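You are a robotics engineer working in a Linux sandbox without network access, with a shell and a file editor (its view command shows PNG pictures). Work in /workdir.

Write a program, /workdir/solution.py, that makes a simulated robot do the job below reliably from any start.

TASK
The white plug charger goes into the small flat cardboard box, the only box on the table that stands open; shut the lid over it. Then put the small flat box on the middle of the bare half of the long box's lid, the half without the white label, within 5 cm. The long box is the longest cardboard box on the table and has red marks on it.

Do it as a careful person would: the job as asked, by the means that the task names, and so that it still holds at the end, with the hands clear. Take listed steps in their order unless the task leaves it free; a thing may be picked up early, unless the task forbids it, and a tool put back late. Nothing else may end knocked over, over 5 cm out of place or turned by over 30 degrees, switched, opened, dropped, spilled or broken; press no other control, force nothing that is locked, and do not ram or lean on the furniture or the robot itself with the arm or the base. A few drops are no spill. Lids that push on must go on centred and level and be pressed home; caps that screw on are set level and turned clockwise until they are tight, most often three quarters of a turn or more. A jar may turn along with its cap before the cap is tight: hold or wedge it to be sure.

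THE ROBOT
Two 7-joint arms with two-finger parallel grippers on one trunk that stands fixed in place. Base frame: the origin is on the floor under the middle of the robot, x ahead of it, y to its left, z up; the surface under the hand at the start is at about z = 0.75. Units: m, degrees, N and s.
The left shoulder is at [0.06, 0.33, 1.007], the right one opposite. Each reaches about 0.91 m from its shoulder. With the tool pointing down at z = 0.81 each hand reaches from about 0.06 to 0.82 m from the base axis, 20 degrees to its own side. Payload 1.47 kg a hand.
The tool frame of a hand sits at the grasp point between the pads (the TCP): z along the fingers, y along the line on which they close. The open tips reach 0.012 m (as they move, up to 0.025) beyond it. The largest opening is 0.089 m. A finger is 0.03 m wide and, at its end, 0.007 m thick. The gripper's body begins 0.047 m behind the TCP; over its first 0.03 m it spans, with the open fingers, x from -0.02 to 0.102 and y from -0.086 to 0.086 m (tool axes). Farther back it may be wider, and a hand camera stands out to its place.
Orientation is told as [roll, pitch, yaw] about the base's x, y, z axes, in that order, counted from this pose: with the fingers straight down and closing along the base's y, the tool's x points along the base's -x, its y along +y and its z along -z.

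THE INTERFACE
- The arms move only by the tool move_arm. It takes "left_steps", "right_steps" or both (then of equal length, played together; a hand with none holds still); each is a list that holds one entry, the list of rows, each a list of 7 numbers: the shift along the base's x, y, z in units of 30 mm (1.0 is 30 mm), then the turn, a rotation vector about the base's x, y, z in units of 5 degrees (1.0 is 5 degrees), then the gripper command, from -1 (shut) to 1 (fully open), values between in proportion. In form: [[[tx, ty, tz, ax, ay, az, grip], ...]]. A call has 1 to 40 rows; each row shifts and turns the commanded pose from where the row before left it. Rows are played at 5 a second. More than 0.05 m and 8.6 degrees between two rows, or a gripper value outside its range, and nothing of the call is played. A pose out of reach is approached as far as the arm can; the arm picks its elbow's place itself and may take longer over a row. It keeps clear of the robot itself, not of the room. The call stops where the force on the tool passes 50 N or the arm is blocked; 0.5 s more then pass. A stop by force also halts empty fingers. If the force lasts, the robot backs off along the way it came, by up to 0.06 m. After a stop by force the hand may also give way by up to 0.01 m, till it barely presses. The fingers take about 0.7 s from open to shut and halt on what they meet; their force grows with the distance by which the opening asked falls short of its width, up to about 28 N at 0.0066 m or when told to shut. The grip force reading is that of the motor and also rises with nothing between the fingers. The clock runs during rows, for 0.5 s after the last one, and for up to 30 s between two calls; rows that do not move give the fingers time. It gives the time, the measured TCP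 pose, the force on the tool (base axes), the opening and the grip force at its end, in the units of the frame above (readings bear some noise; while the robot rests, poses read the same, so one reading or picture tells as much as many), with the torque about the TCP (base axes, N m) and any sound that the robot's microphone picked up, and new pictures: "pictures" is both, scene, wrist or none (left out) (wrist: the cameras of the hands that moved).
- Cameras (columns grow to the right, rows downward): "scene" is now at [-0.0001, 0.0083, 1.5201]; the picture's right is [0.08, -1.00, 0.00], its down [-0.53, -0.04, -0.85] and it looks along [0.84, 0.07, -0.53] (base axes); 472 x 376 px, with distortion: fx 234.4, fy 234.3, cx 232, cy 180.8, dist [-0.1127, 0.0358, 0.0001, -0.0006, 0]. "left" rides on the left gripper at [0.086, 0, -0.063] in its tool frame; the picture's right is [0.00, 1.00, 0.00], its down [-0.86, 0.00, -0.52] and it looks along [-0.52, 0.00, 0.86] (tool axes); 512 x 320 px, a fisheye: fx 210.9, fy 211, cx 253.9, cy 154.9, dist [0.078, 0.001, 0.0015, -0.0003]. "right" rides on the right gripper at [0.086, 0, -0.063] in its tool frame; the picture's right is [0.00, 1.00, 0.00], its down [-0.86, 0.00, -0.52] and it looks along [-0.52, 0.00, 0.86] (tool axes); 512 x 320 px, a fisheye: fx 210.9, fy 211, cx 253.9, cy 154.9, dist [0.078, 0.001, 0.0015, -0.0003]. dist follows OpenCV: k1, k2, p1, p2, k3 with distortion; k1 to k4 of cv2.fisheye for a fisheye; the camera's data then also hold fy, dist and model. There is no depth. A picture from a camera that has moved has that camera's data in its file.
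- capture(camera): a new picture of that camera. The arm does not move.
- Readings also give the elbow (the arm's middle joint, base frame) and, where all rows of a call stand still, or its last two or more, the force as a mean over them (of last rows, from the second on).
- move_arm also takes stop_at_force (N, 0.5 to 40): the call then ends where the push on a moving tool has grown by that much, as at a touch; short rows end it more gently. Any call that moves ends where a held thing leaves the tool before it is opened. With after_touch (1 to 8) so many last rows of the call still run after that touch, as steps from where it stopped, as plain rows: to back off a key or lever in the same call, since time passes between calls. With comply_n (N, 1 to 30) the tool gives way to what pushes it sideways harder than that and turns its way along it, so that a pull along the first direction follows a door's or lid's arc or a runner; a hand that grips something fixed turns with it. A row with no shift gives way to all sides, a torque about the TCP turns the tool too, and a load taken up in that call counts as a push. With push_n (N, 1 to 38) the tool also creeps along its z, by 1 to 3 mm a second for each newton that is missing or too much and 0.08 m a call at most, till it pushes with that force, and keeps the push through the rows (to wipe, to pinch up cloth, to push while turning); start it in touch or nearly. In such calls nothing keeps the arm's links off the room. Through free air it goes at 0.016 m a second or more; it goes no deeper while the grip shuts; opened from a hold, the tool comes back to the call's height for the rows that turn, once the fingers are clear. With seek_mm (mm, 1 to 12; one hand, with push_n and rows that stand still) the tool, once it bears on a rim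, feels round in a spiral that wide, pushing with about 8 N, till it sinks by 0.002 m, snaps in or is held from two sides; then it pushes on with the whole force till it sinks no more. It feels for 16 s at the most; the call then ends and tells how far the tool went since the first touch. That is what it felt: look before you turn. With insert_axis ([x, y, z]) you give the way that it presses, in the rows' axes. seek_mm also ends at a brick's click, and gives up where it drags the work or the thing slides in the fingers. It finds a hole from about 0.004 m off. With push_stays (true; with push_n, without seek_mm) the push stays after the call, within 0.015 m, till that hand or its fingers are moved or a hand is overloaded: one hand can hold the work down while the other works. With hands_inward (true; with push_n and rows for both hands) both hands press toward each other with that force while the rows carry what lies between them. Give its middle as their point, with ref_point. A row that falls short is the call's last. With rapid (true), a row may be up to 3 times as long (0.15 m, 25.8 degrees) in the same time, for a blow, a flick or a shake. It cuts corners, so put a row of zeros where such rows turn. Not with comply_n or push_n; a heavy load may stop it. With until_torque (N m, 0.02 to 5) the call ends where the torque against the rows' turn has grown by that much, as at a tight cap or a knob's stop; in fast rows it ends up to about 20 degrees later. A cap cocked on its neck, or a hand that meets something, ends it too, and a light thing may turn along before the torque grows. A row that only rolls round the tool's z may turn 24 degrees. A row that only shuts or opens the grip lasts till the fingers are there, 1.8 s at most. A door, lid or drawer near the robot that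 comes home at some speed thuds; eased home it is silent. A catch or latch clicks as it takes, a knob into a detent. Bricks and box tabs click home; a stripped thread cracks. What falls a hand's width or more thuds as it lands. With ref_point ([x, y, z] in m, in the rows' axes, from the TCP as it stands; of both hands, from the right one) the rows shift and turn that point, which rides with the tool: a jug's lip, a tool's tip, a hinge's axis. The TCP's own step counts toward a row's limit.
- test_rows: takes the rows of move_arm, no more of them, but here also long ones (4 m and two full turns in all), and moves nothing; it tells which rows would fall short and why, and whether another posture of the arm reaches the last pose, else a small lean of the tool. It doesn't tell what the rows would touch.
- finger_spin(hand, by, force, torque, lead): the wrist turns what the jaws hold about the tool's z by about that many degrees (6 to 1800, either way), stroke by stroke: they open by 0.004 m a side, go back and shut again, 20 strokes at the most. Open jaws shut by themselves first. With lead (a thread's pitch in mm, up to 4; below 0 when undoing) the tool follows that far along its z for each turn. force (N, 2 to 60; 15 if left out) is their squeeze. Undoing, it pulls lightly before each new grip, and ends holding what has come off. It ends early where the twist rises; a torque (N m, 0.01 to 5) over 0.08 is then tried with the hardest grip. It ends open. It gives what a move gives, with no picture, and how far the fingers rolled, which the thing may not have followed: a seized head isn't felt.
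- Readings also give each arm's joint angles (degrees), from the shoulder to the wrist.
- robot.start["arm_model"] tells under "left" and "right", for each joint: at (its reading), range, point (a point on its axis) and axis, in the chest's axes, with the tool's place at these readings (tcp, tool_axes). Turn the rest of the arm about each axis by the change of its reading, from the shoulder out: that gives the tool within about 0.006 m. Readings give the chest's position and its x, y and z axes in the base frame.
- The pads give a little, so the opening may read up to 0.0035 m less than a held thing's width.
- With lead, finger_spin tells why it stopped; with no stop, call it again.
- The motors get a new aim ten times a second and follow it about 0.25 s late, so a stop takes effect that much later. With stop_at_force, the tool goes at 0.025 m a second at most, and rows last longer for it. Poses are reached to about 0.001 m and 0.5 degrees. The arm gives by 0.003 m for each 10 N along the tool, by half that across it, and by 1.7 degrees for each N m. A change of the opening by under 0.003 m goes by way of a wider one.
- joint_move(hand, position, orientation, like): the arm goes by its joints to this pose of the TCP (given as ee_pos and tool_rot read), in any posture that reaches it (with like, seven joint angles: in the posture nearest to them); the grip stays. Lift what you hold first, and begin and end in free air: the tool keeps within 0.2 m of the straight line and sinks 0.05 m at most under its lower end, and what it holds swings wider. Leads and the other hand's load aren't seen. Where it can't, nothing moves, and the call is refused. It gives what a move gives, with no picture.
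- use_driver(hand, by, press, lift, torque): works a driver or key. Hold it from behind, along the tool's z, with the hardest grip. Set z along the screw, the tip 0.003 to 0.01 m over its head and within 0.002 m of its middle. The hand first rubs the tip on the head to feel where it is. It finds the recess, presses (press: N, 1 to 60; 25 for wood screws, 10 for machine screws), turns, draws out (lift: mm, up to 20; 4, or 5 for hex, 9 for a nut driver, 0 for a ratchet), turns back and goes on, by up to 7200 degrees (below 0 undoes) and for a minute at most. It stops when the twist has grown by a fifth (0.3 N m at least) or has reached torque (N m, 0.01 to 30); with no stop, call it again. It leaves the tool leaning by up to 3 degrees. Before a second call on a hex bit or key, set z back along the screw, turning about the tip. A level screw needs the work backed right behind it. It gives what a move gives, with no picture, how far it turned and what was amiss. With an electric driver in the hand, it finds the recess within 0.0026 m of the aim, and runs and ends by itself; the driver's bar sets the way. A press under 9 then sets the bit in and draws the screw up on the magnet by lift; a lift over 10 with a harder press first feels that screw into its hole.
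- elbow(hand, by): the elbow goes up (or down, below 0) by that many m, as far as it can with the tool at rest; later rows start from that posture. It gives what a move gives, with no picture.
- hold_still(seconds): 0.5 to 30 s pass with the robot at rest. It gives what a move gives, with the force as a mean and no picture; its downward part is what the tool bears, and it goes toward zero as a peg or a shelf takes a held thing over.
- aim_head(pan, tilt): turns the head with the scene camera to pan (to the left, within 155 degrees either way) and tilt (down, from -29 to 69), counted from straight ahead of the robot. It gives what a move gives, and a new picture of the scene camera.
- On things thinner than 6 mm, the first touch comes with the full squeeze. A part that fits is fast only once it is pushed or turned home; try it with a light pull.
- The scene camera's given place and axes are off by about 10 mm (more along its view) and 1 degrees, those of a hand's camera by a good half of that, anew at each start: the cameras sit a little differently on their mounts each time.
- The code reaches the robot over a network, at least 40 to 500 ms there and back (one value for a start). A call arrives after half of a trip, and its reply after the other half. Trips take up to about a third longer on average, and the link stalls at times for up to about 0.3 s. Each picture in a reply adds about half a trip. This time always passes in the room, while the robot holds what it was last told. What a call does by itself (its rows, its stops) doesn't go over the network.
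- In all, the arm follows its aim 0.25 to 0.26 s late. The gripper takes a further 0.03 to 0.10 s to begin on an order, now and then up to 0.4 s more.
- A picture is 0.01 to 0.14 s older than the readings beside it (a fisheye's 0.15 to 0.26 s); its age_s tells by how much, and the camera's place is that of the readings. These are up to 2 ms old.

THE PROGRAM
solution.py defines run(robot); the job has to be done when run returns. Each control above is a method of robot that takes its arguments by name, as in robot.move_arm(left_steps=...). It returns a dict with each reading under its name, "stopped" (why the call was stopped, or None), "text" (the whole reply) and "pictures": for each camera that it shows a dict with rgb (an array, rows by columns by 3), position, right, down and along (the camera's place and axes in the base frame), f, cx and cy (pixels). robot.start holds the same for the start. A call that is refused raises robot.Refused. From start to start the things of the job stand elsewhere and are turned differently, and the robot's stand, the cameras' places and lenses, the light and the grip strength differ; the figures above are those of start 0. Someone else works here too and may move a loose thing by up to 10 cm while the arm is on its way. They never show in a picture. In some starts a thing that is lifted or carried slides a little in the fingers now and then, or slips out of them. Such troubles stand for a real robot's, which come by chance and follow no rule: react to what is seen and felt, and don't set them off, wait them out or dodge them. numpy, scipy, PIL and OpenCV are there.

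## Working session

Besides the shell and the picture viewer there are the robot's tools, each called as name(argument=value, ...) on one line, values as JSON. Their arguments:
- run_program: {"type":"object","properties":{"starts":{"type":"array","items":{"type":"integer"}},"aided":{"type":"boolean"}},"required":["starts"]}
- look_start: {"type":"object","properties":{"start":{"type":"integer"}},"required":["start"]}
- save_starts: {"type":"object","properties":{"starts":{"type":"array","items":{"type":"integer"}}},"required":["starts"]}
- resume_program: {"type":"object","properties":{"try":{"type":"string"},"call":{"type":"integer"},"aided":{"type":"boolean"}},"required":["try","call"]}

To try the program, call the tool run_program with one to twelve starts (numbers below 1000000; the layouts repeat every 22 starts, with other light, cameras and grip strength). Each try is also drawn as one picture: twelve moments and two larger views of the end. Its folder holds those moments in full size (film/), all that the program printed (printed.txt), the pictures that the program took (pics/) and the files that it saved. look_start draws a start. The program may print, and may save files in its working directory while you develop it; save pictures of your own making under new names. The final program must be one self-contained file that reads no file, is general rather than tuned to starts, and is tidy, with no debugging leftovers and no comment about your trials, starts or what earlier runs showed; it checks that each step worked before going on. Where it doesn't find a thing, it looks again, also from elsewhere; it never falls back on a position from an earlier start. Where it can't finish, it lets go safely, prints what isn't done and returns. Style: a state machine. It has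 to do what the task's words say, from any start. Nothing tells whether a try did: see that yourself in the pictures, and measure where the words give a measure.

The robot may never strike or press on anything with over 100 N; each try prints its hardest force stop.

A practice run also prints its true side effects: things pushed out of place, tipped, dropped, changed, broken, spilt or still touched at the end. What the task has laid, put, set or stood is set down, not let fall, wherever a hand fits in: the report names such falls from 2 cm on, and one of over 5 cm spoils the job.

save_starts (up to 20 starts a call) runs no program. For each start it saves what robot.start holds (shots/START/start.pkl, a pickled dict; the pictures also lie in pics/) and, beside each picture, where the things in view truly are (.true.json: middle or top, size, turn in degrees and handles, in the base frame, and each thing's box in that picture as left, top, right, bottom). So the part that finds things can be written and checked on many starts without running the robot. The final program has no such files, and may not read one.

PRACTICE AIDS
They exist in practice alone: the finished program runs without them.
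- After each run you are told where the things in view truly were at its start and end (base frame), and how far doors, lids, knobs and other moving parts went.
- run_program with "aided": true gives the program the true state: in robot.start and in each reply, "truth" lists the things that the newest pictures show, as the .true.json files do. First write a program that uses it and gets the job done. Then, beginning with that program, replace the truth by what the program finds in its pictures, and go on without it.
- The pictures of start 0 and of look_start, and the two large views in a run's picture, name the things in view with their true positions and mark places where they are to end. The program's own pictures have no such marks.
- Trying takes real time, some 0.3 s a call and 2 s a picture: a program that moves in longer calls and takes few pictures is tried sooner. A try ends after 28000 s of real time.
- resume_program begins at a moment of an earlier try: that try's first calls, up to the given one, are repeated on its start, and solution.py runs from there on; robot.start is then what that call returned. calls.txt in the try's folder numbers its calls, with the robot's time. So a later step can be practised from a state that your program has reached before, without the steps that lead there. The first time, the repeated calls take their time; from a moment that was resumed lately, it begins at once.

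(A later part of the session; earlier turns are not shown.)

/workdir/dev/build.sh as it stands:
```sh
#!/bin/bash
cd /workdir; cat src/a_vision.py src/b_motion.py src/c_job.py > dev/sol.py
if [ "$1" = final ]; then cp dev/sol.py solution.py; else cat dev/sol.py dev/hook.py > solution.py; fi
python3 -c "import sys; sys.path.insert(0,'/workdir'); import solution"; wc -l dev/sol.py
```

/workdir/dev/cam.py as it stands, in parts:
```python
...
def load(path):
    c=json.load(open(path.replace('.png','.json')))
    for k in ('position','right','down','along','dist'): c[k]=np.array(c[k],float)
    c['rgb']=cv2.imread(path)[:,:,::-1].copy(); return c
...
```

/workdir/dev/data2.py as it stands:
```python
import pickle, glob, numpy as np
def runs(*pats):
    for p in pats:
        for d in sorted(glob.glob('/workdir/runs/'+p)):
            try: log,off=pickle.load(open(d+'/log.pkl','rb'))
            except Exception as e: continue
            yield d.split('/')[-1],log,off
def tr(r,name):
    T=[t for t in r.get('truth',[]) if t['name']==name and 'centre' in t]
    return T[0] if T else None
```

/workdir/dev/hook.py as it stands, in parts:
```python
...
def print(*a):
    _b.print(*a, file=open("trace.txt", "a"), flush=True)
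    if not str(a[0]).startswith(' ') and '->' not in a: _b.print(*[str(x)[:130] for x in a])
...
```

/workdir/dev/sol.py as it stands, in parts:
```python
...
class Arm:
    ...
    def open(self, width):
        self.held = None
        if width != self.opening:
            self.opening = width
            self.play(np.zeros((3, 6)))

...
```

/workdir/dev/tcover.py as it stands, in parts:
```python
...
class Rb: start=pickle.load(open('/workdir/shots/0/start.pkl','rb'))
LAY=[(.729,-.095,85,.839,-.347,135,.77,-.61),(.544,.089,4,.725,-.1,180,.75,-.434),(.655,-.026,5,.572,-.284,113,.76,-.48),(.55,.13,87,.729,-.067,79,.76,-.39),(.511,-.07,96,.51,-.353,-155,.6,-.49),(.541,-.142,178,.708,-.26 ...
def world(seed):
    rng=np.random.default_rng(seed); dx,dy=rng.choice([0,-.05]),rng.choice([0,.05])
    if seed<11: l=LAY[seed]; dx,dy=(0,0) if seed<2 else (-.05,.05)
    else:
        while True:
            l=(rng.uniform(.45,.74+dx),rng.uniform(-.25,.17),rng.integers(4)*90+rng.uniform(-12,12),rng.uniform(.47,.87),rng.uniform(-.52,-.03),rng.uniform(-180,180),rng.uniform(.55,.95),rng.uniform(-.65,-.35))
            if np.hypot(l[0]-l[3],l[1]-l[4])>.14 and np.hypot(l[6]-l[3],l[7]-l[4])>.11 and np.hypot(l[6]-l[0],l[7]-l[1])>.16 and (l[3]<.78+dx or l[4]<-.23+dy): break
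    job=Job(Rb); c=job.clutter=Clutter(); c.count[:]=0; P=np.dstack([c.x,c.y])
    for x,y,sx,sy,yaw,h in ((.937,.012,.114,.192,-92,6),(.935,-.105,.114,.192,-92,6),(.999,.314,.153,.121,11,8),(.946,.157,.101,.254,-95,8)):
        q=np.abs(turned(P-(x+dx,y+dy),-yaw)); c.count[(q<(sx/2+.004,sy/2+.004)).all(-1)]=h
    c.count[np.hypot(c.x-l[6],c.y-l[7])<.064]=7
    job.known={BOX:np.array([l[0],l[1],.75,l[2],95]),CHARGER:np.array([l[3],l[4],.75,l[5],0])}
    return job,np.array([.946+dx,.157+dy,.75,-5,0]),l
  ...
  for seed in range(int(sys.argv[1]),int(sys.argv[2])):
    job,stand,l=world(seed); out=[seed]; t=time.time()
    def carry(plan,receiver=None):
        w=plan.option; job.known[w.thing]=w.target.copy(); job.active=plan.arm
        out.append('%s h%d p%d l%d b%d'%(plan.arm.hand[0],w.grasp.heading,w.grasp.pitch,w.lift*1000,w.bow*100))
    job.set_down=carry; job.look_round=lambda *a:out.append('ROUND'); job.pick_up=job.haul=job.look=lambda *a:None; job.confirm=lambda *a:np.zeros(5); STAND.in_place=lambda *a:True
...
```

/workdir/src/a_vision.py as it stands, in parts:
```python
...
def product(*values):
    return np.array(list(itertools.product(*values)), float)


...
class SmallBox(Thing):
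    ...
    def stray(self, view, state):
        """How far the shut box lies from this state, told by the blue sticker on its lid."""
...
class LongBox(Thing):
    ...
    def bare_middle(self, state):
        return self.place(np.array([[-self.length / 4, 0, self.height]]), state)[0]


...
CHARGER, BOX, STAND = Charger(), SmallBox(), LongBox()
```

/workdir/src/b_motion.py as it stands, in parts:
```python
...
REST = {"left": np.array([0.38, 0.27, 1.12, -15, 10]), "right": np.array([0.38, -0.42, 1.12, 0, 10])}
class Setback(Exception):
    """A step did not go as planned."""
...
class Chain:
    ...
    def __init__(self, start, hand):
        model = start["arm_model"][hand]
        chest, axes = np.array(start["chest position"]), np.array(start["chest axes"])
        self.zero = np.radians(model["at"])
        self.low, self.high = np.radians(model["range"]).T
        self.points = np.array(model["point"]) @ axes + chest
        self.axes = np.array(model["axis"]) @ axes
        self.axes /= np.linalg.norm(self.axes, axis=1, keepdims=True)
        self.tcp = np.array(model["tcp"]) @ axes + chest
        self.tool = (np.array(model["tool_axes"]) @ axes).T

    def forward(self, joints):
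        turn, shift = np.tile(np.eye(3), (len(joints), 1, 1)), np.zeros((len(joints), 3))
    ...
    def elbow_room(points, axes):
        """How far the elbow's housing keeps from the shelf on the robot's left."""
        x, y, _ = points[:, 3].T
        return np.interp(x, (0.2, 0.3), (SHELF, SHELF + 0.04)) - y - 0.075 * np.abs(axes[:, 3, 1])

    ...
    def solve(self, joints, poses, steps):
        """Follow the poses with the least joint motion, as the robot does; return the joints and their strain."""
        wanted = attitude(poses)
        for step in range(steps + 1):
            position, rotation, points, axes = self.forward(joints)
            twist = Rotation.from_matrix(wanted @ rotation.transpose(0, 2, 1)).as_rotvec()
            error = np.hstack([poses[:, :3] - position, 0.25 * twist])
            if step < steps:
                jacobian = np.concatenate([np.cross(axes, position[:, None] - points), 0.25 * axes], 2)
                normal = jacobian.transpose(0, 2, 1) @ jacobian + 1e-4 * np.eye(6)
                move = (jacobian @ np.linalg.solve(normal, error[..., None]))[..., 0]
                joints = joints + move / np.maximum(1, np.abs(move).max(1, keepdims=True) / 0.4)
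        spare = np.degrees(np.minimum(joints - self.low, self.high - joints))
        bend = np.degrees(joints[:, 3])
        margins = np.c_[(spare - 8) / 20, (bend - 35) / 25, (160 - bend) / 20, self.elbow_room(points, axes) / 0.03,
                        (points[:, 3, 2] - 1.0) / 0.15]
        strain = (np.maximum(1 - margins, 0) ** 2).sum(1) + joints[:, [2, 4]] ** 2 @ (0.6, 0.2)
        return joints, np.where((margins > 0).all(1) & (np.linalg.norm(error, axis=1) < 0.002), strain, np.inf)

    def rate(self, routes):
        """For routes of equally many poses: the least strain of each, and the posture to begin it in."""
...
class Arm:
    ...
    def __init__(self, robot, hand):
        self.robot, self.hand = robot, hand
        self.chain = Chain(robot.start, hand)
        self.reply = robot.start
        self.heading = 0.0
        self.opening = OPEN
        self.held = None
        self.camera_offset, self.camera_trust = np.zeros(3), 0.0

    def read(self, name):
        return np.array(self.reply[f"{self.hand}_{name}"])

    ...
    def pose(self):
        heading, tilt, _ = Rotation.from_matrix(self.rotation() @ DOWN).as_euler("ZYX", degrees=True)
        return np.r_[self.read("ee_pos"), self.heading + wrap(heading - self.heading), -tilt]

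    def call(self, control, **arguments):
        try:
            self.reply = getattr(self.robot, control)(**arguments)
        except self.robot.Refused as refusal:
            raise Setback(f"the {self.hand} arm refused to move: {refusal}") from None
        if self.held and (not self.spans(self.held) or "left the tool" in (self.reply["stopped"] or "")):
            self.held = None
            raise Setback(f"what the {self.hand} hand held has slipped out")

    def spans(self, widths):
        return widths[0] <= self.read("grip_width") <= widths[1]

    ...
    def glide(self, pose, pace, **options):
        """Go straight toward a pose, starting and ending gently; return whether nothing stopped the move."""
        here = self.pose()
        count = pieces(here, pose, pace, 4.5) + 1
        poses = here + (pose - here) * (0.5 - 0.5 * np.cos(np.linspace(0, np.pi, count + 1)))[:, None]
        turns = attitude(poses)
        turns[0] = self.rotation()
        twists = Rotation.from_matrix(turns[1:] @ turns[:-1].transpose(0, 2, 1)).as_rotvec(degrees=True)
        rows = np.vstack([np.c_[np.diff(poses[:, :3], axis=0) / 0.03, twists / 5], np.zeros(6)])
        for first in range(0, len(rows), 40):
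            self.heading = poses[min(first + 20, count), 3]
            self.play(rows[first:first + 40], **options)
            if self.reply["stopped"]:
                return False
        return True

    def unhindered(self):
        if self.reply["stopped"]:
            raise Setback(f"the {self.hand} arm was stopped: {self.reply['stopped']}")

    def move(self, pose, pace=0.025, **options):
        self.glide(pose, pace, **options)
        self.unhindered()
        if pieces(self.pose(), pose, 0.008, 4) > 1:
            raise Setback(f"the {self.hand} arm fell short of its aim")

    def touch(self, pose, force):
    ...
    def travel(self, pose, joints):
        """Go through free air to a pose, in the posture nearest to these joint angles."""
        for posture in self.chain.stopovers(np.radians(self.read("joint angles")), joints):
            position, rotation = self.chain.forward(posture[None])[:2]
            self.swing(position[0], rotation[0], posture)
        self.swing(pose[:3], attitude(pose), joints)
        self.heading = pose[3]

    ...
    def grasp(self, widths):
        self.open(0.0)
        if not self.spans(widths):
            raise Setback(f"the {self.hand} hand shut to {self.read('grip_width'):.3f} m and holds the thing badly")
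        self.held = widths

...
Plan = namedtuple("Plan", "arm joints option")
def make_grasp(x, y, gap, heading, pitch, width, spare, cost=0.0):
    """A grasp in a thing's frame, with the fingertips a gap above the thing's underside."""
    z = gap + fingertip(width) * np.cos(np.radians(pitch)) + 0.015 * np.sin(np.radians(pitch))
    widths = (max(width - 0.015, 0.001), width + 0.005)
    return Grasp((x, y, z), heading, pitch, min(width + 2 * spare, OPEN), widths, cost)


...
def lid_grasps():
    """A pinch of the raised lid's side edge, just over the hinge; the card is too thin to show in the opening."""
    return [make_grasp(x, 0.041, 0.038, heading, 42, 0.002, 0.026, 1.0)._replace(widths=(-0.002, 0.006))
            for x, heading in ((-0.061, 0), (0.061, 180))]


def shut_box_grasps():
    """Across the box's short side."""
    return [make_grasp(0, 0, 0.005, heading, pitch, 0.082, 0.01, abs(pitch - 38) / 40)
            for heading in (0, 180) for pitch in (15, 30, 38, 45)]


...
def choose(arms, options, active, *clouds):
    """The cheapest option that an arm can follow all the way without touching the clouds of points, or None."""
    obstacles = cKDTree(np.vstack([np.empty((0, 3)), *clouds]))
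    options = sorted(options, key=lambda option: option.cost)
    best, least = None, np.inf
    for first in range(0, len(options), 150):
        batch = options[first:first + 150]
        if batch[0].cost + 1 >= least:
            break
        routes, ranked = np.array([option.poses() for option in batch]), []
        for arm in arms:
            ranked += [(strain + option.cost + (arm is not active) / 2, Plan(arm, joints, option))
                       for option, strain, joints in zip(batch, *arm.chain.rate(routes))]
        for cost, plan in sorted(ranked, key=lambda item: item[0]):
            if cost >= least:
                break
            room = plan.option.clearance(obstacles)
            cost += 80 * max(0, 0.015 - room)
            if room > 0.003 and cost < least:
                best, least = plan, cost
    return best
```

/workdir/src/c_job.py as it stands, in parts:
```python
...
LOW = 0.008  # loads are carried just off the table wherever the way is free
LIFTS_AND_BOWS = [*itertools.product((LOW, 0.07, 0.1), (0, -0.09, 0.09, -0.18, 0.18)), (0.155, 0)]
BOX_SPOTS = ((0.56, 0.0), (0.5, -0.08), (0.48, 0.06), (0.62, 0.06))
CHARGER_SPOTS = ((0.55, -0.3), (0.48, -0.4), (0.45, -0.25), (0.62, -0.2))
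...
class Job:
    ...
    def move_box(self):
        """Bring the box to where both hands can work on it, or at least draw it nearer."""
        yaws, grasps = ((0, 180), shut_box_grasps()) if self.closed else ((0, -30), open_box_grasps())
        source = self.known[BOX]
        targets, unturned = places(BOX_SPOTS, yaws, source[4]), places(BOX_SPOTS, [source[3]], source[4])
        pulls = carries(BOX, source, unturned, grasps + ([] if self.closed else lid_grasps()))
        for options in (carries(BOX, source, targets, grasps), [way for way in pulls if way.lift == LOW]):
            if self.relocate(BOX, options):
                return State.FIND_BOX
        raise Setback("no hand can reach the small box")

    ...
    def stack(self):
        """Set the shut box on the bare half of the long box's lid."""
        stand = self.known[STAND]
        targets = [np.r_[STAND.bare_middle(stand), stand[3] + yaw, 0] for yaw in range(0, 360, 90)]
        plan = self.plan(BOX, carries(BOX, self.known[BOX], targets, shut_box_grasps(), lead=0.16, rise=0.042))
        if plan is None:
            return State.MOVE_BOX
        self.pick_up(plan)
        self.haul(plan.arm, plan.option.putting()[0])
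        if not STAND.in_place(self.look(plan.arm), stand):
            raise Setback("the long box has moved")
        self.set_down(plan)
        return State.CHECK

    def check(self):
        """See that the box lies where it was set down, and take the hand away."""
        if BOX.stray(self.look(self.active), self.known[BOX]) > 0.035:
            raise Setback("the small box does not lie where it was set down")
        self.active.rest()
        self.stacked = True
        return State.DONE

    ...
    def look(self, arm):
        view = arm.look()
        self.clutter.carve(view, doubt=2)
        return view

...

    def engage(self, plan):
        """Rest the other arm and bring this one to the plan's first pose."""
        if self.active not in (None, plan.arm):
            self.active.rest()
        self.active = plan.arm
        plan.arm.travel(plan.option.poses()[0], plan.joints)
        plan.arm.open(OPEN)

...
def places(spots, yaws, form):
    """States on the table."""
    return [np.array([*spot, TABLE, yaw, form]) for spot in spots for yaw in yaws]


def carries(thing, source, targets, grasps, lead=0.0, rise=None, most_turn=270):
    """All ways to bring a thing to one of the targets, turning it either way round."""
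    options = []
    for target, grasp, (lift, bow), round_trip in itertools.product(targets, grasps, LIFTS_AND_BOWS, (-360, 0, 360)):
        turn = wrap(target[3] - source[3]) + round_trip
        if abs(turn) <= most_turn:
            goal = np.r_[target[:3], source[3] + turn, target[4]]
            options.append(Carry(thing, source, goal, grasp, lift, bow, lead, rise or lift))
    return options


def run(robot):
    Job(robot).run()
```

```bash
cd /workdir; ls shots | tr '\n' ' '; python3 - <<'E'
import json,glob,numpy as np
for s in range(11):
    fs=glob.glob(f'shots/{s}/pics/*scene*.true.json')+glob.glob(f'shots/{s}/pics/*left*.true.json')+glob.glob(f'shots/{s}/pics/*right*.true.json')
    T={}
    for f in fs:
        d=json.load(open(f))
        d=d if isinstance(d,list) else d.get('things',d)
        for x in d: T[x['name']]=x
    g=lambda n:(np.round(T[n].get('centre',T[n].get('top',T[n].get('middle')))[:2],3).tolist(),T[n].get('yaw')) if n in T else None
    print(s,g('bare front half of the long box lid'),g('small flat box'),g('plug charger'),g('packing tape roll'))
E
```

```text
0 1 10 2 3 4 5 6 7 8 9 0 ([0.881, 0.163], -95.0) ([0.729, -0.095], 85.0) ([0.839, -0.347], 135.0) None
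1 ([0.881, 0.163], -95.0) ([0.544, 0.089], 4.0) ([0.725, -0.1], 180.0) None
2 ([0.831, 0.163], -95.0) ([0.655, -0.026], 5.0) ([0.572, -0.284], 113.0) None
3 ([0.881, 0.163], -95.0) ([0.55, 0.13], 87.0) ([0.729, -0.067], 79.0) None
4 ([0.881, 0.163], -95.0) ([0.511, -0.07], 96.0) ([0.51, -0.353], -155.0) ([0.593, -0.5], -90.0)
5 ([0.881, 0.163], -95.0) ([0.541, -0.142], 178.0) ([0.708, -0.26], 124.0) ([0.75, -0.368], -90.0)
6 ([0.831, 0.213], -95.0) ([0.475, -0.111], 2.0) ([0.761, -0.251], 97.0) None
7 ([0.831, 0.213], -95.0) ([0.648, 0.096], 179.0) ([0.602, -0.331], 14.0) None
8 ([0.831, 0.163], -95.0) ([0.537, -0.16], -95.0) ([0.702, -0.464], -29.0) None
9 ([0.881, 0.163], -95.0) ([0.51, -0.07], 0.0) ([0.547, -0.366], 51.0) None
10 ([0.881, 0.163], -95.0) ([0.523, -0.204], -90.0) ([0.804, -0.285], 57.0) None
```

```bash
cd /workdir; python3 - <<'E'
def rep(f, a, b):
    s=open(f).read(); assert s.count(a)==1,(f,a,s.count(a)); open(f,'w').write(s.replace(a,b))
A,B,C='src/a_vision.py','src/b_motion.py','src/c_job.py'
rep(B,"""        self.tool = (np.array(model["tool_axes"]) @ axes).T
""","""        self.tool = (np.array(model["tool_axes"]) @ axes).T
        self.other_hand = REST["left" if hand == "right" else "right"][:3] + product((0,), (0,), (0, 0.1, 0.2))
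""")
rep(B,"""        margins = np.c_[(spare - 8) / 20, (bend - 35) / 25, (160 - bend) / 20, self.elbow_room(points, axes) / 0.03,
                        (points[:, 3, 2] - 1.0) / 0.15]
""","""        gap = np.linalg.norm(points[:, 5:, None] - self.other_hand, axis=-1).min((1, 2))
        margins = np.c_[(spare - 8) / 20, (bend - 35) / 25, (160 - bend) / 20, self.elbow_room(points, axes) / 0.03,
                        (points[:, 3, 2] - 1.0) / 0.15, (gap - 0.16) / 0.06]
""")
rep(B,"""        self.held = None
        self.camera_offset,""","""        self.held = None
        self.aim, self.missed_aims = REST[hand], []
        self.camera_offset,""")
rep(B,"""            raise Setback(f"the {self.hand} arm refused to move: {refusal}") from None
""","""            raise self.failure(f"refused to move: {refusal}") from None
""")
rep(B,"""    def spans(self, widths):
""","""    def failure(self, words):
        self.missed_aims.append(self.aim)
        return Setback(f"the {self.hand} arm {words}")

    def wariness(self, routes):
        \"\"\"A cost for each route that leads through poses which this arm has failed to get to.\"\"\"
        gaps = np.abs(routes[:, :, None] - np.reshape(self.missed_aims, (-1, 5)))
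        return 2 * (gaps < (0.03, 0.03, 0.03, 15, 6)).all(-1).any(1).sum(1)

    def spans(self, widths):
""")
rep(B,"""        here = self.pose()
        count = pieces""","""        here, self.aim = self.pose(), pose
        count = pieces""")
rep(B,"""            raise Setback(f"the {self.hand} arm was stopped: {self.reply['stopped']}")
""","""            raise self.failure(f"was stopped: {self.reply['stopped']}")
""")
rep(B,"""            raise Setback(f"the {self.hand} arm fell short of its aim")
""","""            raise self.failure("fell short of its aim")
""")
rep(B,"""nearest to these joint angles.\"\"\"
""","""nearest to these joint angles.\"\"\"
        self.aim = pose
""")
rep(B,"""            ranked += [(strain + option.cost + (arm is not active) / 2, Plan(arm, joints, option))
                       for option, strain, joints in zip(batch, *arm.chain.rate(routes))]
""","""            strains, postures = arm.chain.rate(routes)
            efforts = strains + arm.wariness(routes) + (arm is not active) / 2
            ranked += [(effort + option.cost, Plan(arm, joints, option))
                       for option, effort, joints in zip(batch, efforts, postures)]
""")
rep(B,'''def shut_box_grasps():
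    """Across the box's short side."""
    return [make_grasp(0, 0, 0.005, heading, pitch, 0.082, 0.01, abs(pitch - 38) / 40)
            for heading in (0, 180) for pitch in (15, 30, 38, 45)]
''','''def shut_box_grasps(offset=0.0):
    """Across the box's short side, by an offset short of its middle."""
    return [make_grasp(x, 0, 0.005, heading, pitch, 0.082, 0.01, abs(pitch - 38) / 40)
            for x, heading in ((-offset, 0), (offset, 180)) for pitch in (15, 30, 38, 45, 52)]
''')
rep(C,"""        stand = self.known[STAND]
        targets = [np.r_[STAND.bare_middle(stand), stand[3] + yaw, 0] for yaw in range(0, 360, 90)]
        plan = self.plan(BOX, carries(BOX, self.known[BOX], targets, shut_box_grasps(), lead=0.16, rise=0.042))
""","""        stand = self.known[STAND]
        plan = self.plan(BOX, stackings(self.known[BOX], stand, self.shortfall(stand)))
""")
rep(C,"""        \"\"\"See that the box lies where it was set down, and take the hand away.\"\"\"
        if BOX.stray(self.look(self.active), self.known[BOX]) > 0.035:
            raise Setback("the small box does not lie where it was set down")
""","""        \"\"\"See that the box lies on the middle of the bare half, and take the hand away.\"\"\"
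        goal = np.r_[STAND.bare_middle(self.known[STAND]), self.known[BOX][3:]]
        if BOX.stray(self.look(self.active), goal) > 0.045:
            raise Setback("the small box does not lie on the middle of the bare half")
""")
rep(C,"""    def engage(self, plan):
""","""    def shortfall(self, stand):
        \"\"\"By how much the arms fail to reach the middle of the bare half with ease.\"\"\"
        handy = places(BOX_SPOTS, [0], 0)[0]
        for shortfall in np.linspace(0, 0.05, 5):
            if choose(self.arms, stackings(handy, stand, shortfall - 0.005, ways=[(LOW, 0)]), None):
                return shortfall
        raise Setback("no hand can reach the long box")

    def engage(self, plan):
""")
rep(C,"""        pulls = carries(BOX, source, unturned, grasps + ([] if self.closed else lid_grasps()))
        for options in (carries(BOX, source, targets, grasps), [way for way in pulls if way.lift == LOW]):
""","""        pulls = carries(BOX, source, unturned, grasps + ([] if self.closed else lid_grasps()), ways=LOW_WAYS)
        for options in (carries(BOX, source, targets, grasps), pulls):
""")
rep(C,"""LIFTS_AND_BOWS = [*itertools.product((LOW, 0.07, 0.1), (0, -0.09, 0.09, -0.18, 0.18)), (0.155, 0)]
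""","""BOWS = (0, -0.09, 0.09, -0.18, 0.18)  # how far a way may bend aside
LOW_WAYS = product((LOW,), BOWS)
ALL_WAYS = [*LOW_WAYS, *product((0.07, 0.1), BOWS), (0.155, 0)]
""")
rep(C,"""rise=None, most_turn=270):""","""rise=None, most_turn=270, ways=ALL_WAYS):""")
rep(C,"""itertools.product(targets, grasps, LIFTS_AND_BOWS, (-360, 0, 360))""","""itertools.product(targets, grasps, ways, (-360, 0, 360))""")
rep(C,"""def run(robot):
""","""def stackings(box, stand, shortfall, ways=ALL_WAYS):
    \"\"\"Ways to stack the box; a shortfall in reach is met by aiming a little short, and then by an offset grasp.\"\"\"
    short = min(shortfall, 0.025)
    targets = [np.r_[STAND.bare_middle(stand) - (short, 0, 0), stand[3] + yaw, 0] for yaw in range(0, 360, 90)]
    return carries(BOX, box, targets, shut_box_grasps(shortfall - short), lead=0.16, rise=0.042, ways=ways)


def run(robot):
""")
s=open('dev/tcover.py').read()
s=s.replace("(.523,-.204,-90,.804,-.285,57,.75,-.63)]","(.523,-.204,-90,.804,-.285,57,.75,-.63),(.568,.07,90,.769,-.332,-142,.7,-.541),(.59,-.26,92,.641,-.105,67,.644,-.5),(.596,-.096,-96,.751,-.203,170,.8,-.6),(.571,.19,-5,.558,-.025,-92,.75,-.398),(.737,-.148,1,.681,-.378,77,.8,-.62),(.64,.126,-94,.534,-.26,-102,.75,-.42)]\nSH={2:(-.05,0),6:(-.05,.05),7:(-.05,.05),8:(-.05,0),11:(-.05,.05),15:(.05,0)}")
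s=s.replace("dx,dy=rng.choice([0,-.05]),rng.choice([0,.05])","dx,dy=rng.choice([0,-.05,.05]),rng.choice([0,.05,-.05])")
s=s.replace("if seed<11: l=LAY[seed]; dx,dy=(0,0) if seed<2 else (-.05,.05)","if seed<len(LAY): l=LAY[seed]; dx,dy=SH.get(seed,(0,0))")
s=s.replace("rng.uniform(.45,.74+dx),rng.uniform(-.25,.17)","rng.uniform(.45,.74+dx),rng.uniform(-.3,.22+dy)").replace("rng.uniform(.47,.87),rng.uniform(-.52,-.03)","rng.uniform(.47,.85+dx),rng.uniform(-.52,.05)")
s=s.replace("out=[seed];","out=[seed,(stand[:2]-(.946,.157)).round(2)];")
s=s.replace("out.append('%s h%d p%d l%d b%d'%(plan.arm.hand[0],w.grasp.heading,w.grasp.pitch,w.lift*1000,w.bow*100))","out.append('%s h%d p%d l%d b%d'%(plan.arm.hand[0],w.grasp.heading,w.grasp.pitch,w.lift*1000,w.bow*100)+(' short%d off%d'%(1000*(STAND.bare_middle(stand)[0]-w.target[0]),1000*abs(w.grasp.offset[0])) if w.target[2]>.8 else ''))")
open('dev/tcover.py','w').write(s)
E
dev/build.sh; cd dev; (OMP_NUM_THREADS=1 timeout 560 python3 tcover.py 0 35 > c1.txt & OMP_NUM_THREADS=1 timeout 560 python3 tcover.py 35 70 > c2.txt; wait); cat c1.txt c2.txt
```

```text
1275 dev/sol.py
0 [0. 0.] |pack |move_ r h0 p25 l8 b0 |pack r h180 p35 l8 b0 |l270/0 |stack l h0 p38 l8 b0 short0 off0 5s
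1 [0. 0.] |pack l h180 p35 l8 b0 |l270/0 |stack l h0 p38 l8 b0 short0 off0 3s
2 [-0.05  0.  ] |pack r h0 p35 l8 b0 |r90/15 |stack l h0 p38 l8 b0 short0 off0 3s
3 [0. 0.] |pack |move_ l h180 p10 l8 b0 |pack r h0 p35 l8 b0 |l270/0 |stack l h0 p38 l8 b0 short0 off0 5s
4 [0. 0.] |pack |move_ l h180 p10 l8 b0 |pack r h180 p35 l8 b0 |r90/0 |stack l h0 p38 l8 b0 short0 off0 5s
5 [0. 0.] |pack |move_ r h180 p10 l8 b0 |pack r h180 p35 l8 b9 |r90/0 |stack l h0 p38 l8 b0 short0 off0 6s
6 [-0.05  0.05] |pack |fetch r h270 p10 l8 b0 |pack r h0 p35 l8 b0 |r90/0 |stack l h0 p30 l8 b0 short0 off0 4s
7 [-0.05  0.05] |pack |move_ l h180 p10 l8 b0 |pack r h0 p35 l8 b0 |r90/0 |stack l h0 p30 l8 b0 short0 off0 5s
8 [-0.05  0.  ] |pack |move_ r h0 p10 l8 b0 |pack r h0 p35 l8 b0 |r90/0 |stack l h0 p30 l8 b0 short0 off0 5s
9 [0. 0.] |pack r h0 p35 l8 b0 |r90/0 |stack l h0 p38 l8 b0 short0 off0 3s
10 [0. 0.] |pack |move_ r h0 p10 l8 b0 |pack r h0 p35 l8 b0 |r90/0 |stack l h0 p38 l8 b0 short0 off0 5s
11 [-0.05  0.05] |pack |move_ r h0 p10 l8 b0 |pack r h180 p35 l8 b0 |l270/0 |stack l h0 p30 l8 b0 short0 off0 5s
12 [0. 0.] |pack |move_ r h0 p10 l8 b0 |pack r h0 p35 l8 b9 |r90/0 |stack l h0 p38 l8 b0 short0 off0 6s
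13 [0. 0.] |pack |move_ r h0 p10 l8 b0 |pack r h180 p35 l8 b9 |r90/0 |stack l h0 p38 l8 b0 short0 off0 6s
14 [0. 0.] |pack r h180 p35 l8 b0 |l90/0 |stack l h0 p52 l8 b0 short0 off0 3s
15 [0.05 0.  ] |pack r h0 p35 l8 b0 |r30/15 |stack l h0 p45 l8 b0 short25 off0 3s
16 [0. 0.] |pack r h0 p35 l8 b0 |l90/15 |stack l h0 p38 l8 b0 short0 off0 4s
17 [ 0.05 -0.05] |pack |move_ r h0 p10 l8 b0 |pack r h0 p35 l8 b0 |r90/0 |stack l h0 p45 l8 b0 short25 off12 6s
18 [0.05 0.05] |pack |move_ r h180 p10 l8 b0 |pack r h180 p35 l8 b0 |l90/0 |stack l h0 p52 l8 b0 short12 off0 5s
19 [-0.05  0.05] |pack r h180 p35 l8 b0 |l90/0 |stack l h0 p45 l8 b0 short0 off0 2s
20 [0.05 0.  ] |pack r h180 p35 l8 b0 |r90/0 |stack l h0 p45 l8 b0 short25 off0 3s
21 [ 0.   -0.05] |pack ROUND ROUND |fetch r h180 p10 l8 b0 |pack r h0 p35 l8 b0 |r90/30 |stack |move_ r h180 p30 l8 b0 |stack l h0 p45 l8 b0 short0 off0 21s
22 [0.05 0.05] |pack r h0 p35 l8 b0 |l270/0 |stack l h0 p45 l8 b0 short12 off0 3s
23 [ 0.   -0.05] |pack |fetch r h75 p10 l8 b0 |pack r h0 p35 l8 b18 |r90/0 |stack l h180 p45 l8 b0 short0 off0 7s
24 [-0.05  0.  ] |pack r h0 p35 l8 b9 |r90/0 |stack l h180 p38 l8 b0 short0 off0 4s
25 [-0.05  0.  ] |pack l h180 p35 l8 b0 |r270/0 |stack l h180 p30 l8 b0 short0 off0 5s
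26 [0.05 0.05] |pack r h180 p35 l8 b0 |r270/0 |stack l h180 p52 l8 b0 short12 off0 5s
27 [ 0.   -0.05] |pack |fetch r h90 p10 l8 b9 |pack |move_ r h180 p10 l8 b0 |pack r h180 p35 l8 b0 |r90/0 |stack l h0 p38 l8 b0 short0 off0 11s
28 [-0.05 -0.05] |pack |move_ l h180 p10 l8 b0 |pack r h180 p35 l8 b0 |l270/0 |stack l h0 p38 l8 b0 short0 off0 5s
29 [0.05 0.  ] |pack |move_ r h180 p10 l8 b0 |pack l h0 p35 l8 b0 |l270/0 |stack l h0 p52 l8 b0 short25 off0 8s
30 [0. 0.] |pack r h180 p35 l8 b-18 |r90/0 |stack l h180 p52 l8 b0 short0 off0 3s
31 [-0.05 -0.05] |pack r h180 p35 l8 b0 |r90/0 |stack l h0 p30 l8 b0 short0 off0 3s
32 [0.05 0.  ] |pack |move_ l h180 p10 l8 b0 |pack r h0 p35 l8 b0 |r90/0 |stack l h0 p45 l8 b0 short25 off0 6s
33 [0.05 0.05] |pack |move_ l h180 p10 l8 b0 |pack l h0 p35 l8 b0 |l270/0 |stack l h0 p45 l8 b0 short12 off0 6s
34 [0. 0.] |pack |move_ r h0 p10 l8 b0 |pack r h180 p40 l8 b9 |r90/0 |stack l h0 p38 l8 b0 short0 off0 8s
35 [0.   0.05] |pack r h0 p35 l8 b0 |l270/0 |stack l h0 p38 l8 b0 short0 off0 3s
36 [-0.05  0.  ] |pack l h180 p40 l8 b9 |l90/0 |stack l h0 p30 l8 b0 short0 off0 3s
37 [ 0.   -0.05] |pack r h180 p35 l8 b-9 |r90/0 |stack |move_ r h180 p30 l8 b0 |stack l h0 p45 l8 b0 short0 off0 13s
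38 [0.   0.05] |pack |move_ r h0 p10 l8 b0 |pack l h0 p35 l8 b0 |l270/0 |stack l h0 p45 l8 b0 short0 off0 7s
39 [0.05 0.05] |pack |fetch r h90 p10 l8 b0 |pack |move_ r h0 p10 l8 b0 |pack r h180 p35 l8 b0 |r90/0 |stack l h0 p45 l8 b0 short12 off0 9s
40 [-0.05 -0.05] |pack r h180 p35 l8 b0 |r90/0 |stack l h0 p38 l8 b0 short0 off0 3s
41 [-0.05 -0.05] |pack r h180 p35 l8 b9 |l90/15 |stack l h0 p38 l8 b0 short0 off0 3s
42 [ 0.   -0.05] |pack |move_ l h0 p10 l8 b0 |pack |fetch r h90 p30 l8 b0 |pack r h0 p35 l8 b9 |r90/0 |stack l h0 p38 l8 b0 short0 off0 8s
43 [-0.05  0.05] |pack r h0 p35 l8 b0 |r270/0 |stack l h180 p38 l8 b0 short0 off0 3s
44 [0.05 0.  ] |pack r h0 p35 l8 b0 |r90/0 |stack l h0 p45 l8 b-9 short25 off0 4s
45 [0.05 0.05] |pack |move_ l h180 p10 l8 b0 |pack r h0 p35 l8 b0 |r90/0 |stack l h0 p45 l8 b0 short12 off0 6s
46 [-0.05 -0.05] |pack l h180 p35 l8 b9 |r90/0 |stack l h180 p38 l8 b0 short0 off0 3s
47 [ 0.   -0.05] |pack r h180 p35 l8 b0 |r90/15 |stack l h0 p45 l8 b0 short0 off0 2s
48 [0.   0.05] |pack r h0 p35 l8 b0 |r90/15 |stack l h0 p38 l8 b0 short0 off0 2s
49 [0.   0.05] |pack |move_ r h180 p10 l8 b0 |pack l h180 p35 l8 b0 |l270/0 |stack l h0 p38 l8 b0 short0 off0 6s
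50 [ 0.05 -0.05] |pack r h180 p40 l8 b0 |None |stack |move_ r h180 p45 l8 b0 |stack l h180 p45 l8 b0 short25 off12 8s
51 [-0.05 -0.05] |pack r h180 p35 l8 b0 |l270/0 |stack l h0 p30 l8 b0 short0 off0 2s
52 [0.05 0.05] |pack |move_ l h0 p10 l8 b0 |pack r h180 p40 l8 b0 |l90/0 |stack l h0 p52 l8 b0 short12 off0 5s
53 [0.05 0.  ] |pack r h180 p35 l8 b18 |r90/0 |stack l h0 p45 l8 b-9 short25 off0 4s
54 [0. 0.] |pack |move_ r h180 p10 l8 b0 |pack r h180 p35 l8 b0 |l90/0 |stack l h0 p38 l8 b0 short0 off0 6s
55 [ 0.05 -0.05] |pack r h180 p35 l8 b0 |r90/0 |stack l h0 p45 l8 b0 short25 off12 3s
56 [-0.05 -0.05] |pack |move_ l h180 p10 l8 b-9 |pack r h180 p35 l8 b0 |r90/0 |stack l h0 p30 l8 b0 short0 off0 9s
57 [ 0.   -0.05] |pack r h180 p35 l8 b9 |l90/0 |stack l h0 p45 l8 b0 short0 off0 4s
58 [-0.05  0.  ] |pack r h0 p35 l8 b18 |r90/0 |stack l h180 p38 l8 b0 short0 off0 3s
59 [0.05 0.05] |pack |move_ r h180 p10 l8 b0 |pack r h180 p35 l8 b9 |r90/0 |stack l h0 p45 l70 b-9 short12 off0 11s
60 [0. 0.] |pack |move_ l h0 p10 l8 b0 |pack |fetch r h180 p10 l8 b9 |pack r h180 p35 l8 b9 |r90/0 |stack l h0 p38 l8 b0 short0 off0 12s
61 [-0.05  0.05] |pack r h180 p40 l8 b-9 |r90/0 |stack |move_ r h180 p30 l8 b0 |stack l h0 p30 l8 b0 short0 off0 12s
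62 [-0.05  0.05] |pack r h180 p35 l8 b0 |l270/0 |stack l h0 p30 l8 b0 short0 off0 2s
63 [-0.05  0.05] |pack |move_ r h180 p10 l8 b0 |pack r h180 p35 l8 b0 |r90/0 |stack l h0 p30 l8 b0 short0 off0 10s
64 [-0.05 -0.05] |pack |move_ r h0 p10 l8 b0 |pack |fetch l h270 p30 l8 b-18 |pack r h180 p35 l8 b-18 |r90/0 |stack l h0 p30 l8 b0 short0 off0 20s
65 [0. 0.] |pack r h180 p35 l8 b9 |r90/0 |stack l h0 p38 l8 b0 short0 off0 2s
66 [ 0.05 -0.05] |pack |move_ r h180 p10 l8 b0 |pack r h0 p35 l8 b0 |l90/0 |stack l h0 p52 l8 b0 short25 off12 5s
67 [0.05 0.05] |pack l h0 p35 l8 b0 |r90/0 |stack l h180 p45 l8 b0 short12 off0 3s
68 [-0.05  0.05] |pack r h0 p35 l8 b0 |l90/15 |stack l h0 p30 l8 b0 short0 off0 2s
69 [0.   0.05] |pack |move_ l h180 p10 l8 b0 |pack r h0 p40 l8 b0 |l270/0 |stack l h0 p45 l8 b0 short0 off0 4s
```

run_program(starts=[14,15], aided=true)

```text
start 14: the program ran to its end; ended at 171 s after 72 calls; force stops 0; side effects: none; picture: runs/029_start14/film.png
truly, at the start (base frame, m): plug charger middle [0.558, -0.025, 0.762], turned -92.0 degrees; small flat box top [0.571, 0.19, 0.753], turned -5.0 degrees; small flat box lid middle [0.575, 0.232, 0.828], turned to 95.0 degrees (shut 0.0, open 170.0); small flat box middle [0.571, 0.19, 0.767], turned -5.0 degrees; bare front half of the long box lid top [0.881, 0.163, 0.831], turned -95.0 degrees; free end of the full spare tape roll middle [0.424, 0.54, 0.984], turned to 0.0 degrees (shut -10.0, open 178.0); full spare tape roll middle [0.41, 0.6, 0.984], turned -90.0 degrees; twelve volt two amp adapter box lid middle [0.2, 0.614, 1.008], turned to -0.0 degrees (shut 0.0, open 170.0); twelve volt two amp adapter box middle [0.2, 0.61, 0.984], turned -87.0 degrees; free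 end of the packing tape roll middle [0.731, -0.339, 0.774], turned to 0.0 degrees (shut -10.0, open 178.0)
truly, at the end (base frame, m): small flat box top [0.888, 0.161, 0.834], turned -5.0 degrees; small flat box lid middle [0.888, 0.158, 0.865], turned to -0.0 degrees (shut 0.0, open 170.0); small flat box middle [0.888, 0.161, 0.848], turned -5.0 degrees; bare front half of the long box lid top [0.881, 0.163, 0.831], turned -95.0 degrees; free end of the full spare tape roll middle [0.424, 0.54, 0.984], turned to 0.0 degrees (shut -10.0, open 178.0); full spare tape roll middle [0.41, 0.6, 0.984], turned -90.0 degrees; twelve volt two amp adapter box lid middle [0.2, 0.614, 1.008], turned to -0.0 degrees (shut 0.0, open 170.0); twelve volt two amp adapter box middle [0.2, 0.61, 0.984], turned -87.0 degrees
truly, parts that move: small flat box lid turns from 0 (shut) to 170 (open) degrees: 95 at the start, -0 to 95 on the way, -0 at the end; free end of the full spare tape roll turns from -10 (shut) to 178 (open) degrees: 0 at the start, 0 to 0 on the way, 0 at the end; twelve volt two amp adapter box lid turns from 0 (shut) to 170 (open) degrees: -0 at the start, -0 to -0 on the way, -0 at the end; free end of the packing tape roll turns from -10 (shut) to 178 (open) degrees: 0 at the start, 0 to 0 on the way, 0 at the end; long box lid turns from 0 (shut) to 170 (open) degrees: -0 at the start, -0 to -0 on the way, -0 at the end; gashed adapter box lid turns from 0 (shut) to 170 (open) degrees: -0 at the start, -0 to -0 on the way, -0 at the end; flat adapter box lid turns from 0 (shut) to 170 (open) degrees: -0 at the start, -0 to -0 on the way, -0 at the end; small carton back long flap turns from 0 (shut) to 170 (open) degrees: 0 at the start, 0 to 0 on the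 way, 0 at the end
The job is done.

start 15: the program ran to its end; ended at 351 s after 135 calls; force stops 0; side effects: none; picture: runs/029_start15/film.png
truly, at the start (base frame, m): plug charger middle [0.681, -0.378, 0.762], turned 77.0 degrees; small flat box top [0.737, -0.148, 0.753], turned 1.0 degrees; small flat box lid middle [0.736, -0.106, 0.828], turned to 95.0 degrees (shut 0.0, open 170.0); small flat box middle [0.737, -0.148, 0.767], turned 1.0 degrees; bare front half of the long box lid top [0.931, 0.163, 0.831], turned -95.0 degrees; free end of the packing tape roll middle [0.781, -0.561, 0.774], turned to 0.0 degrees (shut -10.0, open 178.0)
truly, at the end (base frame, m): small flat box top [0.912, 0.161, 0.834], turned -4.0 degrees; small flat box lid middle [0.911, 0.158, 0.865], turned to 0.1 degrees (shut 0.0, open 170.0); small flat box middle [0.912, 0.161, 0.848], turned -4.0 degrees; bare front half of the long box lid top [0.932, 0.163, 0.831], turned -95.0 degrees; free end of the full spare tape roll middle [0.474, 0.539, 0.984], turned to 0.0 degrees (shut -10.0, open 178.0); full spare tape roll middle [0.46, 0.6, 0.984], turned -90.0 degrees; twelve volt two amp adapter box lid middle [0.25, 0.614, 1.008], turned to -0.0 degrees (shut 0.0, open 170.0); twelve volt two amp adapter box middle [0.25, 0.61, 0.984], turned -87.0 degrees
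truly, parts that move: small flat box lid turns from 0 (shut) to 170 (open) degrees: 95 at the start, -0 to 95 on the way, 0.1 at the end; free end of the packing tape roll turns from -10 (shut) to 178 (open) degrees: 0 at the start, 0 to 0 on the way, 0 at the end; free end of the full spare tape roll turns from -10 (shut) to 178 (open) degrees: 0 at the start, 0 to 0 on the way, 0 at the end; twelve volt two amp adapter box lid turns from 0 (shut) to 170 (open) degrees: -0 at the start, -0 to -0 on the way, -0 at the end; gashed adapter box lid turns from 0 (shut) to 170 (open) degrees: -0 at the start, -0 to -0 on the way, -0 at the end; flat adapter box lid turns from 0 (shut) to 170 (open) degrees: -0 at the start, -0 to -0 on the way, -0 at the end; long box lid turns from 0 (shut) to 170 (open) degrees: -0 at the start, -0 to -0 on the way, -0 at the end; small carton left end flap turns from 0 (shut) to 170 (open) degrees: 0 at the start, 0 to 0 on the way, 0 at the end
STACK: the small box has moved
STACK: what the left hand held has slipped out
STACK: the small box did not come to rest at the height expected
The job is done.
```

```bash
cd /workdir; cat runs/029_start15/trace.txt | cut -c1-200; python3 dev/carries.py '029*'; cat dev/calls.py dev/carries.py
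```

```text
SURVEY -> FIND_BOX call 3 t 8 cpu 0.1
   see 5 small box [ 0.737 -0.146  0.398 94.254] err 0.1 2.3 -0.6 sh 0.93
FIND_BOX -> FIND_CHARGER call 5 t 16 cpu 2.7
   see 8 charger [ 0.681 -0.377 77.298  0.   ] err 0.5 1.3 0.3 sh 1.00
FIND_CHARGER -> PACK call 8 t 24 cpu 1.6
   plan 288 1.1s ('right', ((0, 35, 0.056999999999999995), np.float64(0.008), [0.74, -0.15, 0.75, 90.4, 0.0]), [-31.0, 34.0, 10.0, 76.0, 29.0, 78.0, -108.0])
   see 10 charger [ 0.679 -0.377 77.345  0.   ] err -1.9 1.3 0.3 sh 1.00
   see 13 charger [ 0.679 -0.377 77.301  0.   ] err -1.5 0.7 0.3 sh 1.00
   see 15 charger [ 0.68  -0.378 77.314  0.   ] err -1.3 0.5 0.3 sh 0.99
   grasp 18 0.0359 27.9
   see 23 small box [ 0.736 -0.147  0.965 96.838] err -1.3 0.6 -0.0 sh 0.88
   see 25 small box [ 0.736 -0.149  0.334 95.898] err -1.3 -1.5 -0.7 sh 0.60
   call 28 move_arm stopped in row 13 (right hand): FORCE 
   touch 28 0.0007393201091852042 [-0.7  0.3 -0.2]
PACK -> FIND_BOX call 31 t 75 cpu 6.6
   see 32 small box [ 0.735 -0.147  0.505 94.728] err -1.9 0.5 -0.5 sh 0.94
FIND_BOX -> SHUT call 32 t 76 cpu 0.2
   plan 36 0.2s ('right', (60, 15), [17.0, 47.0, 4.0, 50.0, 7.0, 72.0, -43.0])
   see 35 small box [ 0.737 -0.146  0.776 93.366] err -0.3 2.3 -0.2 sh 0.88
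   call 45 move_arm stopped in row 16 (right hand): FORCE ['heard: click']
   touch 45 -0.000528442875636026 [0.9 0.2 0.7]
SHUT -> FIND_BOX call 47 t 114 cpu 0.4
   see 48 small box [ 0.737 -0.146  1.043  0.   ] err -1.1 1.7 0.0 sh 0.80
FIND_BOX -> FIND_STAND call 48 t 115 cpu 0.2
   see 51 long box [ 0.996  0.158 -4.206  0.   ] err -0.3 0.5 0.8 sh 0.89
FIND_STAND -> STACK call 51 t 124 cpu 5.8
   plan 960 0.9s ('left', ((0, 45, 0.089), np.float64(0.008), [0.91, 0.16, 0.83, -4.21, 0.0]), [54.0, 44.0, -16.0, 72.0, -35.0, 38.0, 69.0])
   see 53 small box [ 0.736 -0.146  1.159  0.   ] err -1.6 2.3 0.2 sh 0.90
   see 55 small box [  0.929  -0.103 267.255  95.   ] err 190.9 45.3 -93.7 sh 0.68
STACK: the small box has moved
SURVEY -> FIND_BOX call 59 t 148 cpu 0.1
   see 61 small box [ 0.738 -0.145  0.857 -0.   ] err -0.3 2.5 -0.1 sh 0.87
FIND_BOX -> FIND_STAND call 61 t 153 cpu 1.5
   see 63 long box [  0.996   0.158 355.861   0.   ] err -0.2 0.6 0.9 sh 0.89
FIND_STAND -> STACK call 63 t 160 cpu 6.1
   plan 960 0.8s ('left', ((0, 45, 0.089), np.float64(0.008), [0.91, 0.16, 0.83, -4.14, 0.0]), [65.0, 46.0, -32.0, 73.0, -17.0, 34.0, 60.0])
   see 65 small box [ 0.736 -0.145  1.102 -0.   ] err -1.6 2.7 0.1 sh 0.89
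   see 67 small box [ 0.736 -0.146  1.069 -0.   ] err -1.6 1.8 0.1 sh 0.71
   see 69 small box [ 0.736 -0.147  1.232 -0.   ] err -2.4 1.2 0.2 sh 0.76
   grasp 72 0.0818 27.4
   call 76 move_arm stopped in row 8 (left hand): the held thing left the tool; the commanded pose is now the measured one 
STACK: what the left hand held has slipped out
SURVEY -> FIND_BOX call 81 t 211 cpu 0.1
   see 84 small box [ 0.751  0.177 -3.866 -0.   ] err -1.1 2.5 0.1 sh 0.87
FIND_BOX -> FIND_STAND call 84 t 218 cpu 1.8
   see 86 long box [ 0.996  0.158 -4.79   0.   ] err -0.0 1.2 0.2 sh 0.89
FIND_STAND -> STACK call 86 t 224 cpu 5.8
   plan 960 0.7s ('left', ((0, 52, 0.089), np.float64(0.008), [0.91, 0.16, 0.83, -4.79, 0.0]), [54.0, 20.0, -40.0, 127.0, 8.0, -12.0, 9.0])
   see 88 small box [ 0.751  0.177 -3.759 -0.   ] err -0.8 3.1 0.2 sh 0.89
   see 90 small box [ 0.751  0.176 -3.534 -0.   ] err -0.5 2.1 0.5 sh 0.72
   see 92 small box [ 0.751  0.176 -3.401 -0.   ] err -1.4 1.8 0.6 sh 0.77
   grasp 95 0.0817 27.3
   call 102 move_arm stopped in row 5 (left hand): FORCE 
   touch 102 0.0378544295111114 [-0.1  0.1  1.5]
STACK: the small box did not come to rest at the height expected
SURVEY -> FIND_BOX call 109 t 282 cpu 0.1
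   see 111 small box [ 0.754  0.179 -4.687 -0.01 ] err -1.3 2.3 0.3 sh 0.87
FIND_BOX -> FIND_STAND call 111 t 287 cpu 1.7
   see 113 long box [  0.996   0.158 355.619   0.   ] err -0.1 0.9 0.6 sh 0.89
FIND_STAND -> STACK call 113 t 293 cpu 6.2
   plan 960 1.0s ('left', ((0, 45, 0.089), np.float64(0.008), [0.91, 0.16, 0.83, -4.38, 0.0]), [45.0, 16.0, -32.0, 123.0, -2.0, -1.0, 15.0])
   see 115 small box [ 0.754  0.18  -4.544 -0.01 ] err -0.9 2.6 0.5 sh 0.89
   see 117 small box [ 0.754  0.179 -4.502 -0.01 ] err -1.0 1.5 0.5 sh 0.74
   see 119 small box [ 0.753  0.178 -4.29  -0.01 ] err -1.7 1.3 0.7 sh 0.75
   grasp 122 0.0817 28.4
   call 130 move_arm stopped in row 14 (left hand): FORCE 
   touch 130 0.00037198838331664597 [0.  0.5 0.3]
STACK -> CHECK call 133 t 347 cpu 11.0
   stray 0.022005681084665305
CHECK -> DONE call 135 t 351 cpu 0.1
The job is done.
029_start14 C22s/32cm B17s/48cm
029_start15 C25s/34cm B10s/43cm[8 @1-4s 1-17cm][X100 @7-10s 33-43cm] B20s/56cm[19 @4-7s 1-13cm][4 @17-20s 46-56cm] B17s/33cm
import sys,pickle,glob,numpy as np
np.set_printoptions(precision=4,suppress=True,linewidth=200)
log,_=pickle.load(open(glob.glob('/workdir/runs/%s*/log.pkl'%sys.argv[1])[0],'rb'))
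for n,name,kw,r in log:
    if int(sys.argv[2])<=n<=int(sys.argv[3]):
        h=kw.get('hand') or ('left' if 'left_steps' in kw else 'right'); rows=kw.get(h+'_steps',[[]])[0]
        print(n,name[:5],h[0],len(rows),kw.get('stop_at_force',''),'t%.0f'%r['time'],r[h+'_ee_pos'],r[h+'_tool_rot'],'F',r[h+'_ft_force'],'w',r[h+'_grip_width'],(r['stopped'] or '')[:60], [l for l in r['text'].split('\n') if 'heard' in l] or '')
import sys,re; sys.path.insert(0,'/workdir/dev')
from data2 import *
for name,log,off in runs(*sys.argv[1:]):
    out=[]; cur=None
    for i,(n,ctl,kw,r) in enumerate(log):
        for h in ('left','right'):
            if h+'_steps' not in kw: continue
            g=kw[h+'_steps'][0][-1][6]; w=r[h+'_grip_width']; p=np.array(r[h+'_ee_pos'])
            if cur is None and g==-1 and r[h+'_finger_force']>10 and w>0.002 and p[2]<0.8 and i and log[i-1][2].get(h+'_steps',[[[0]*7]])[0][-1][6]>-1:
                nm='plug charger' if 0.015<w<0.07 else 'small flat box'; t=tr(r,nm)
                cur=dict(nm=nm,t0=r['time'],dz=t and t['centre'][2]-p[2],d=0,p=p,ev=[],tp=r['time'],dp=0,t=r['time'])
            elif cur:
                cur['d']+=np.linalg.norm(p-cur['p']); cur['p']=p; t=tr(r,cur['nm'])
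                if g>-1 : 
                    out.append('%s%.0fs/%.0fcm%s'%(cur['nm'][0].replace('p','C').replace('s','B'),cur['t']-cur['t0'],cur['d']*100,''.join(cur['ev']))); cur=None; continue
                if t and cur['dz'] is not None and abs(t['centre'][2]-p[2]-cur['dz'])>0.004 and not any('X' in e for e in cur['ev']) or (w<0.002 and not any('X' in e for e in cur['ev'])):
                    s=(cur['dz']-(t['centre'][2]-p[2]))*1000 if t and cur['dz'] is not None else 0
                    cur['ev'].append('[%s%.0f @%.0f-%.0fs %.0f-%.0fcm]'%('X' if w<0.002 or r['stopped'] and 'left the' in r['stopped'] else '',s,cur['tp']-cur['t0'],r['time']-cur['t0'],cur['dp']*100,cur['d']*100))
                    if t: cur['dz']=t['centre'][2]-p[2]
                cur['tp']=cur['t']=r['time']; cur['dp']=cur['d']
    print(name,' '.join(out))
```

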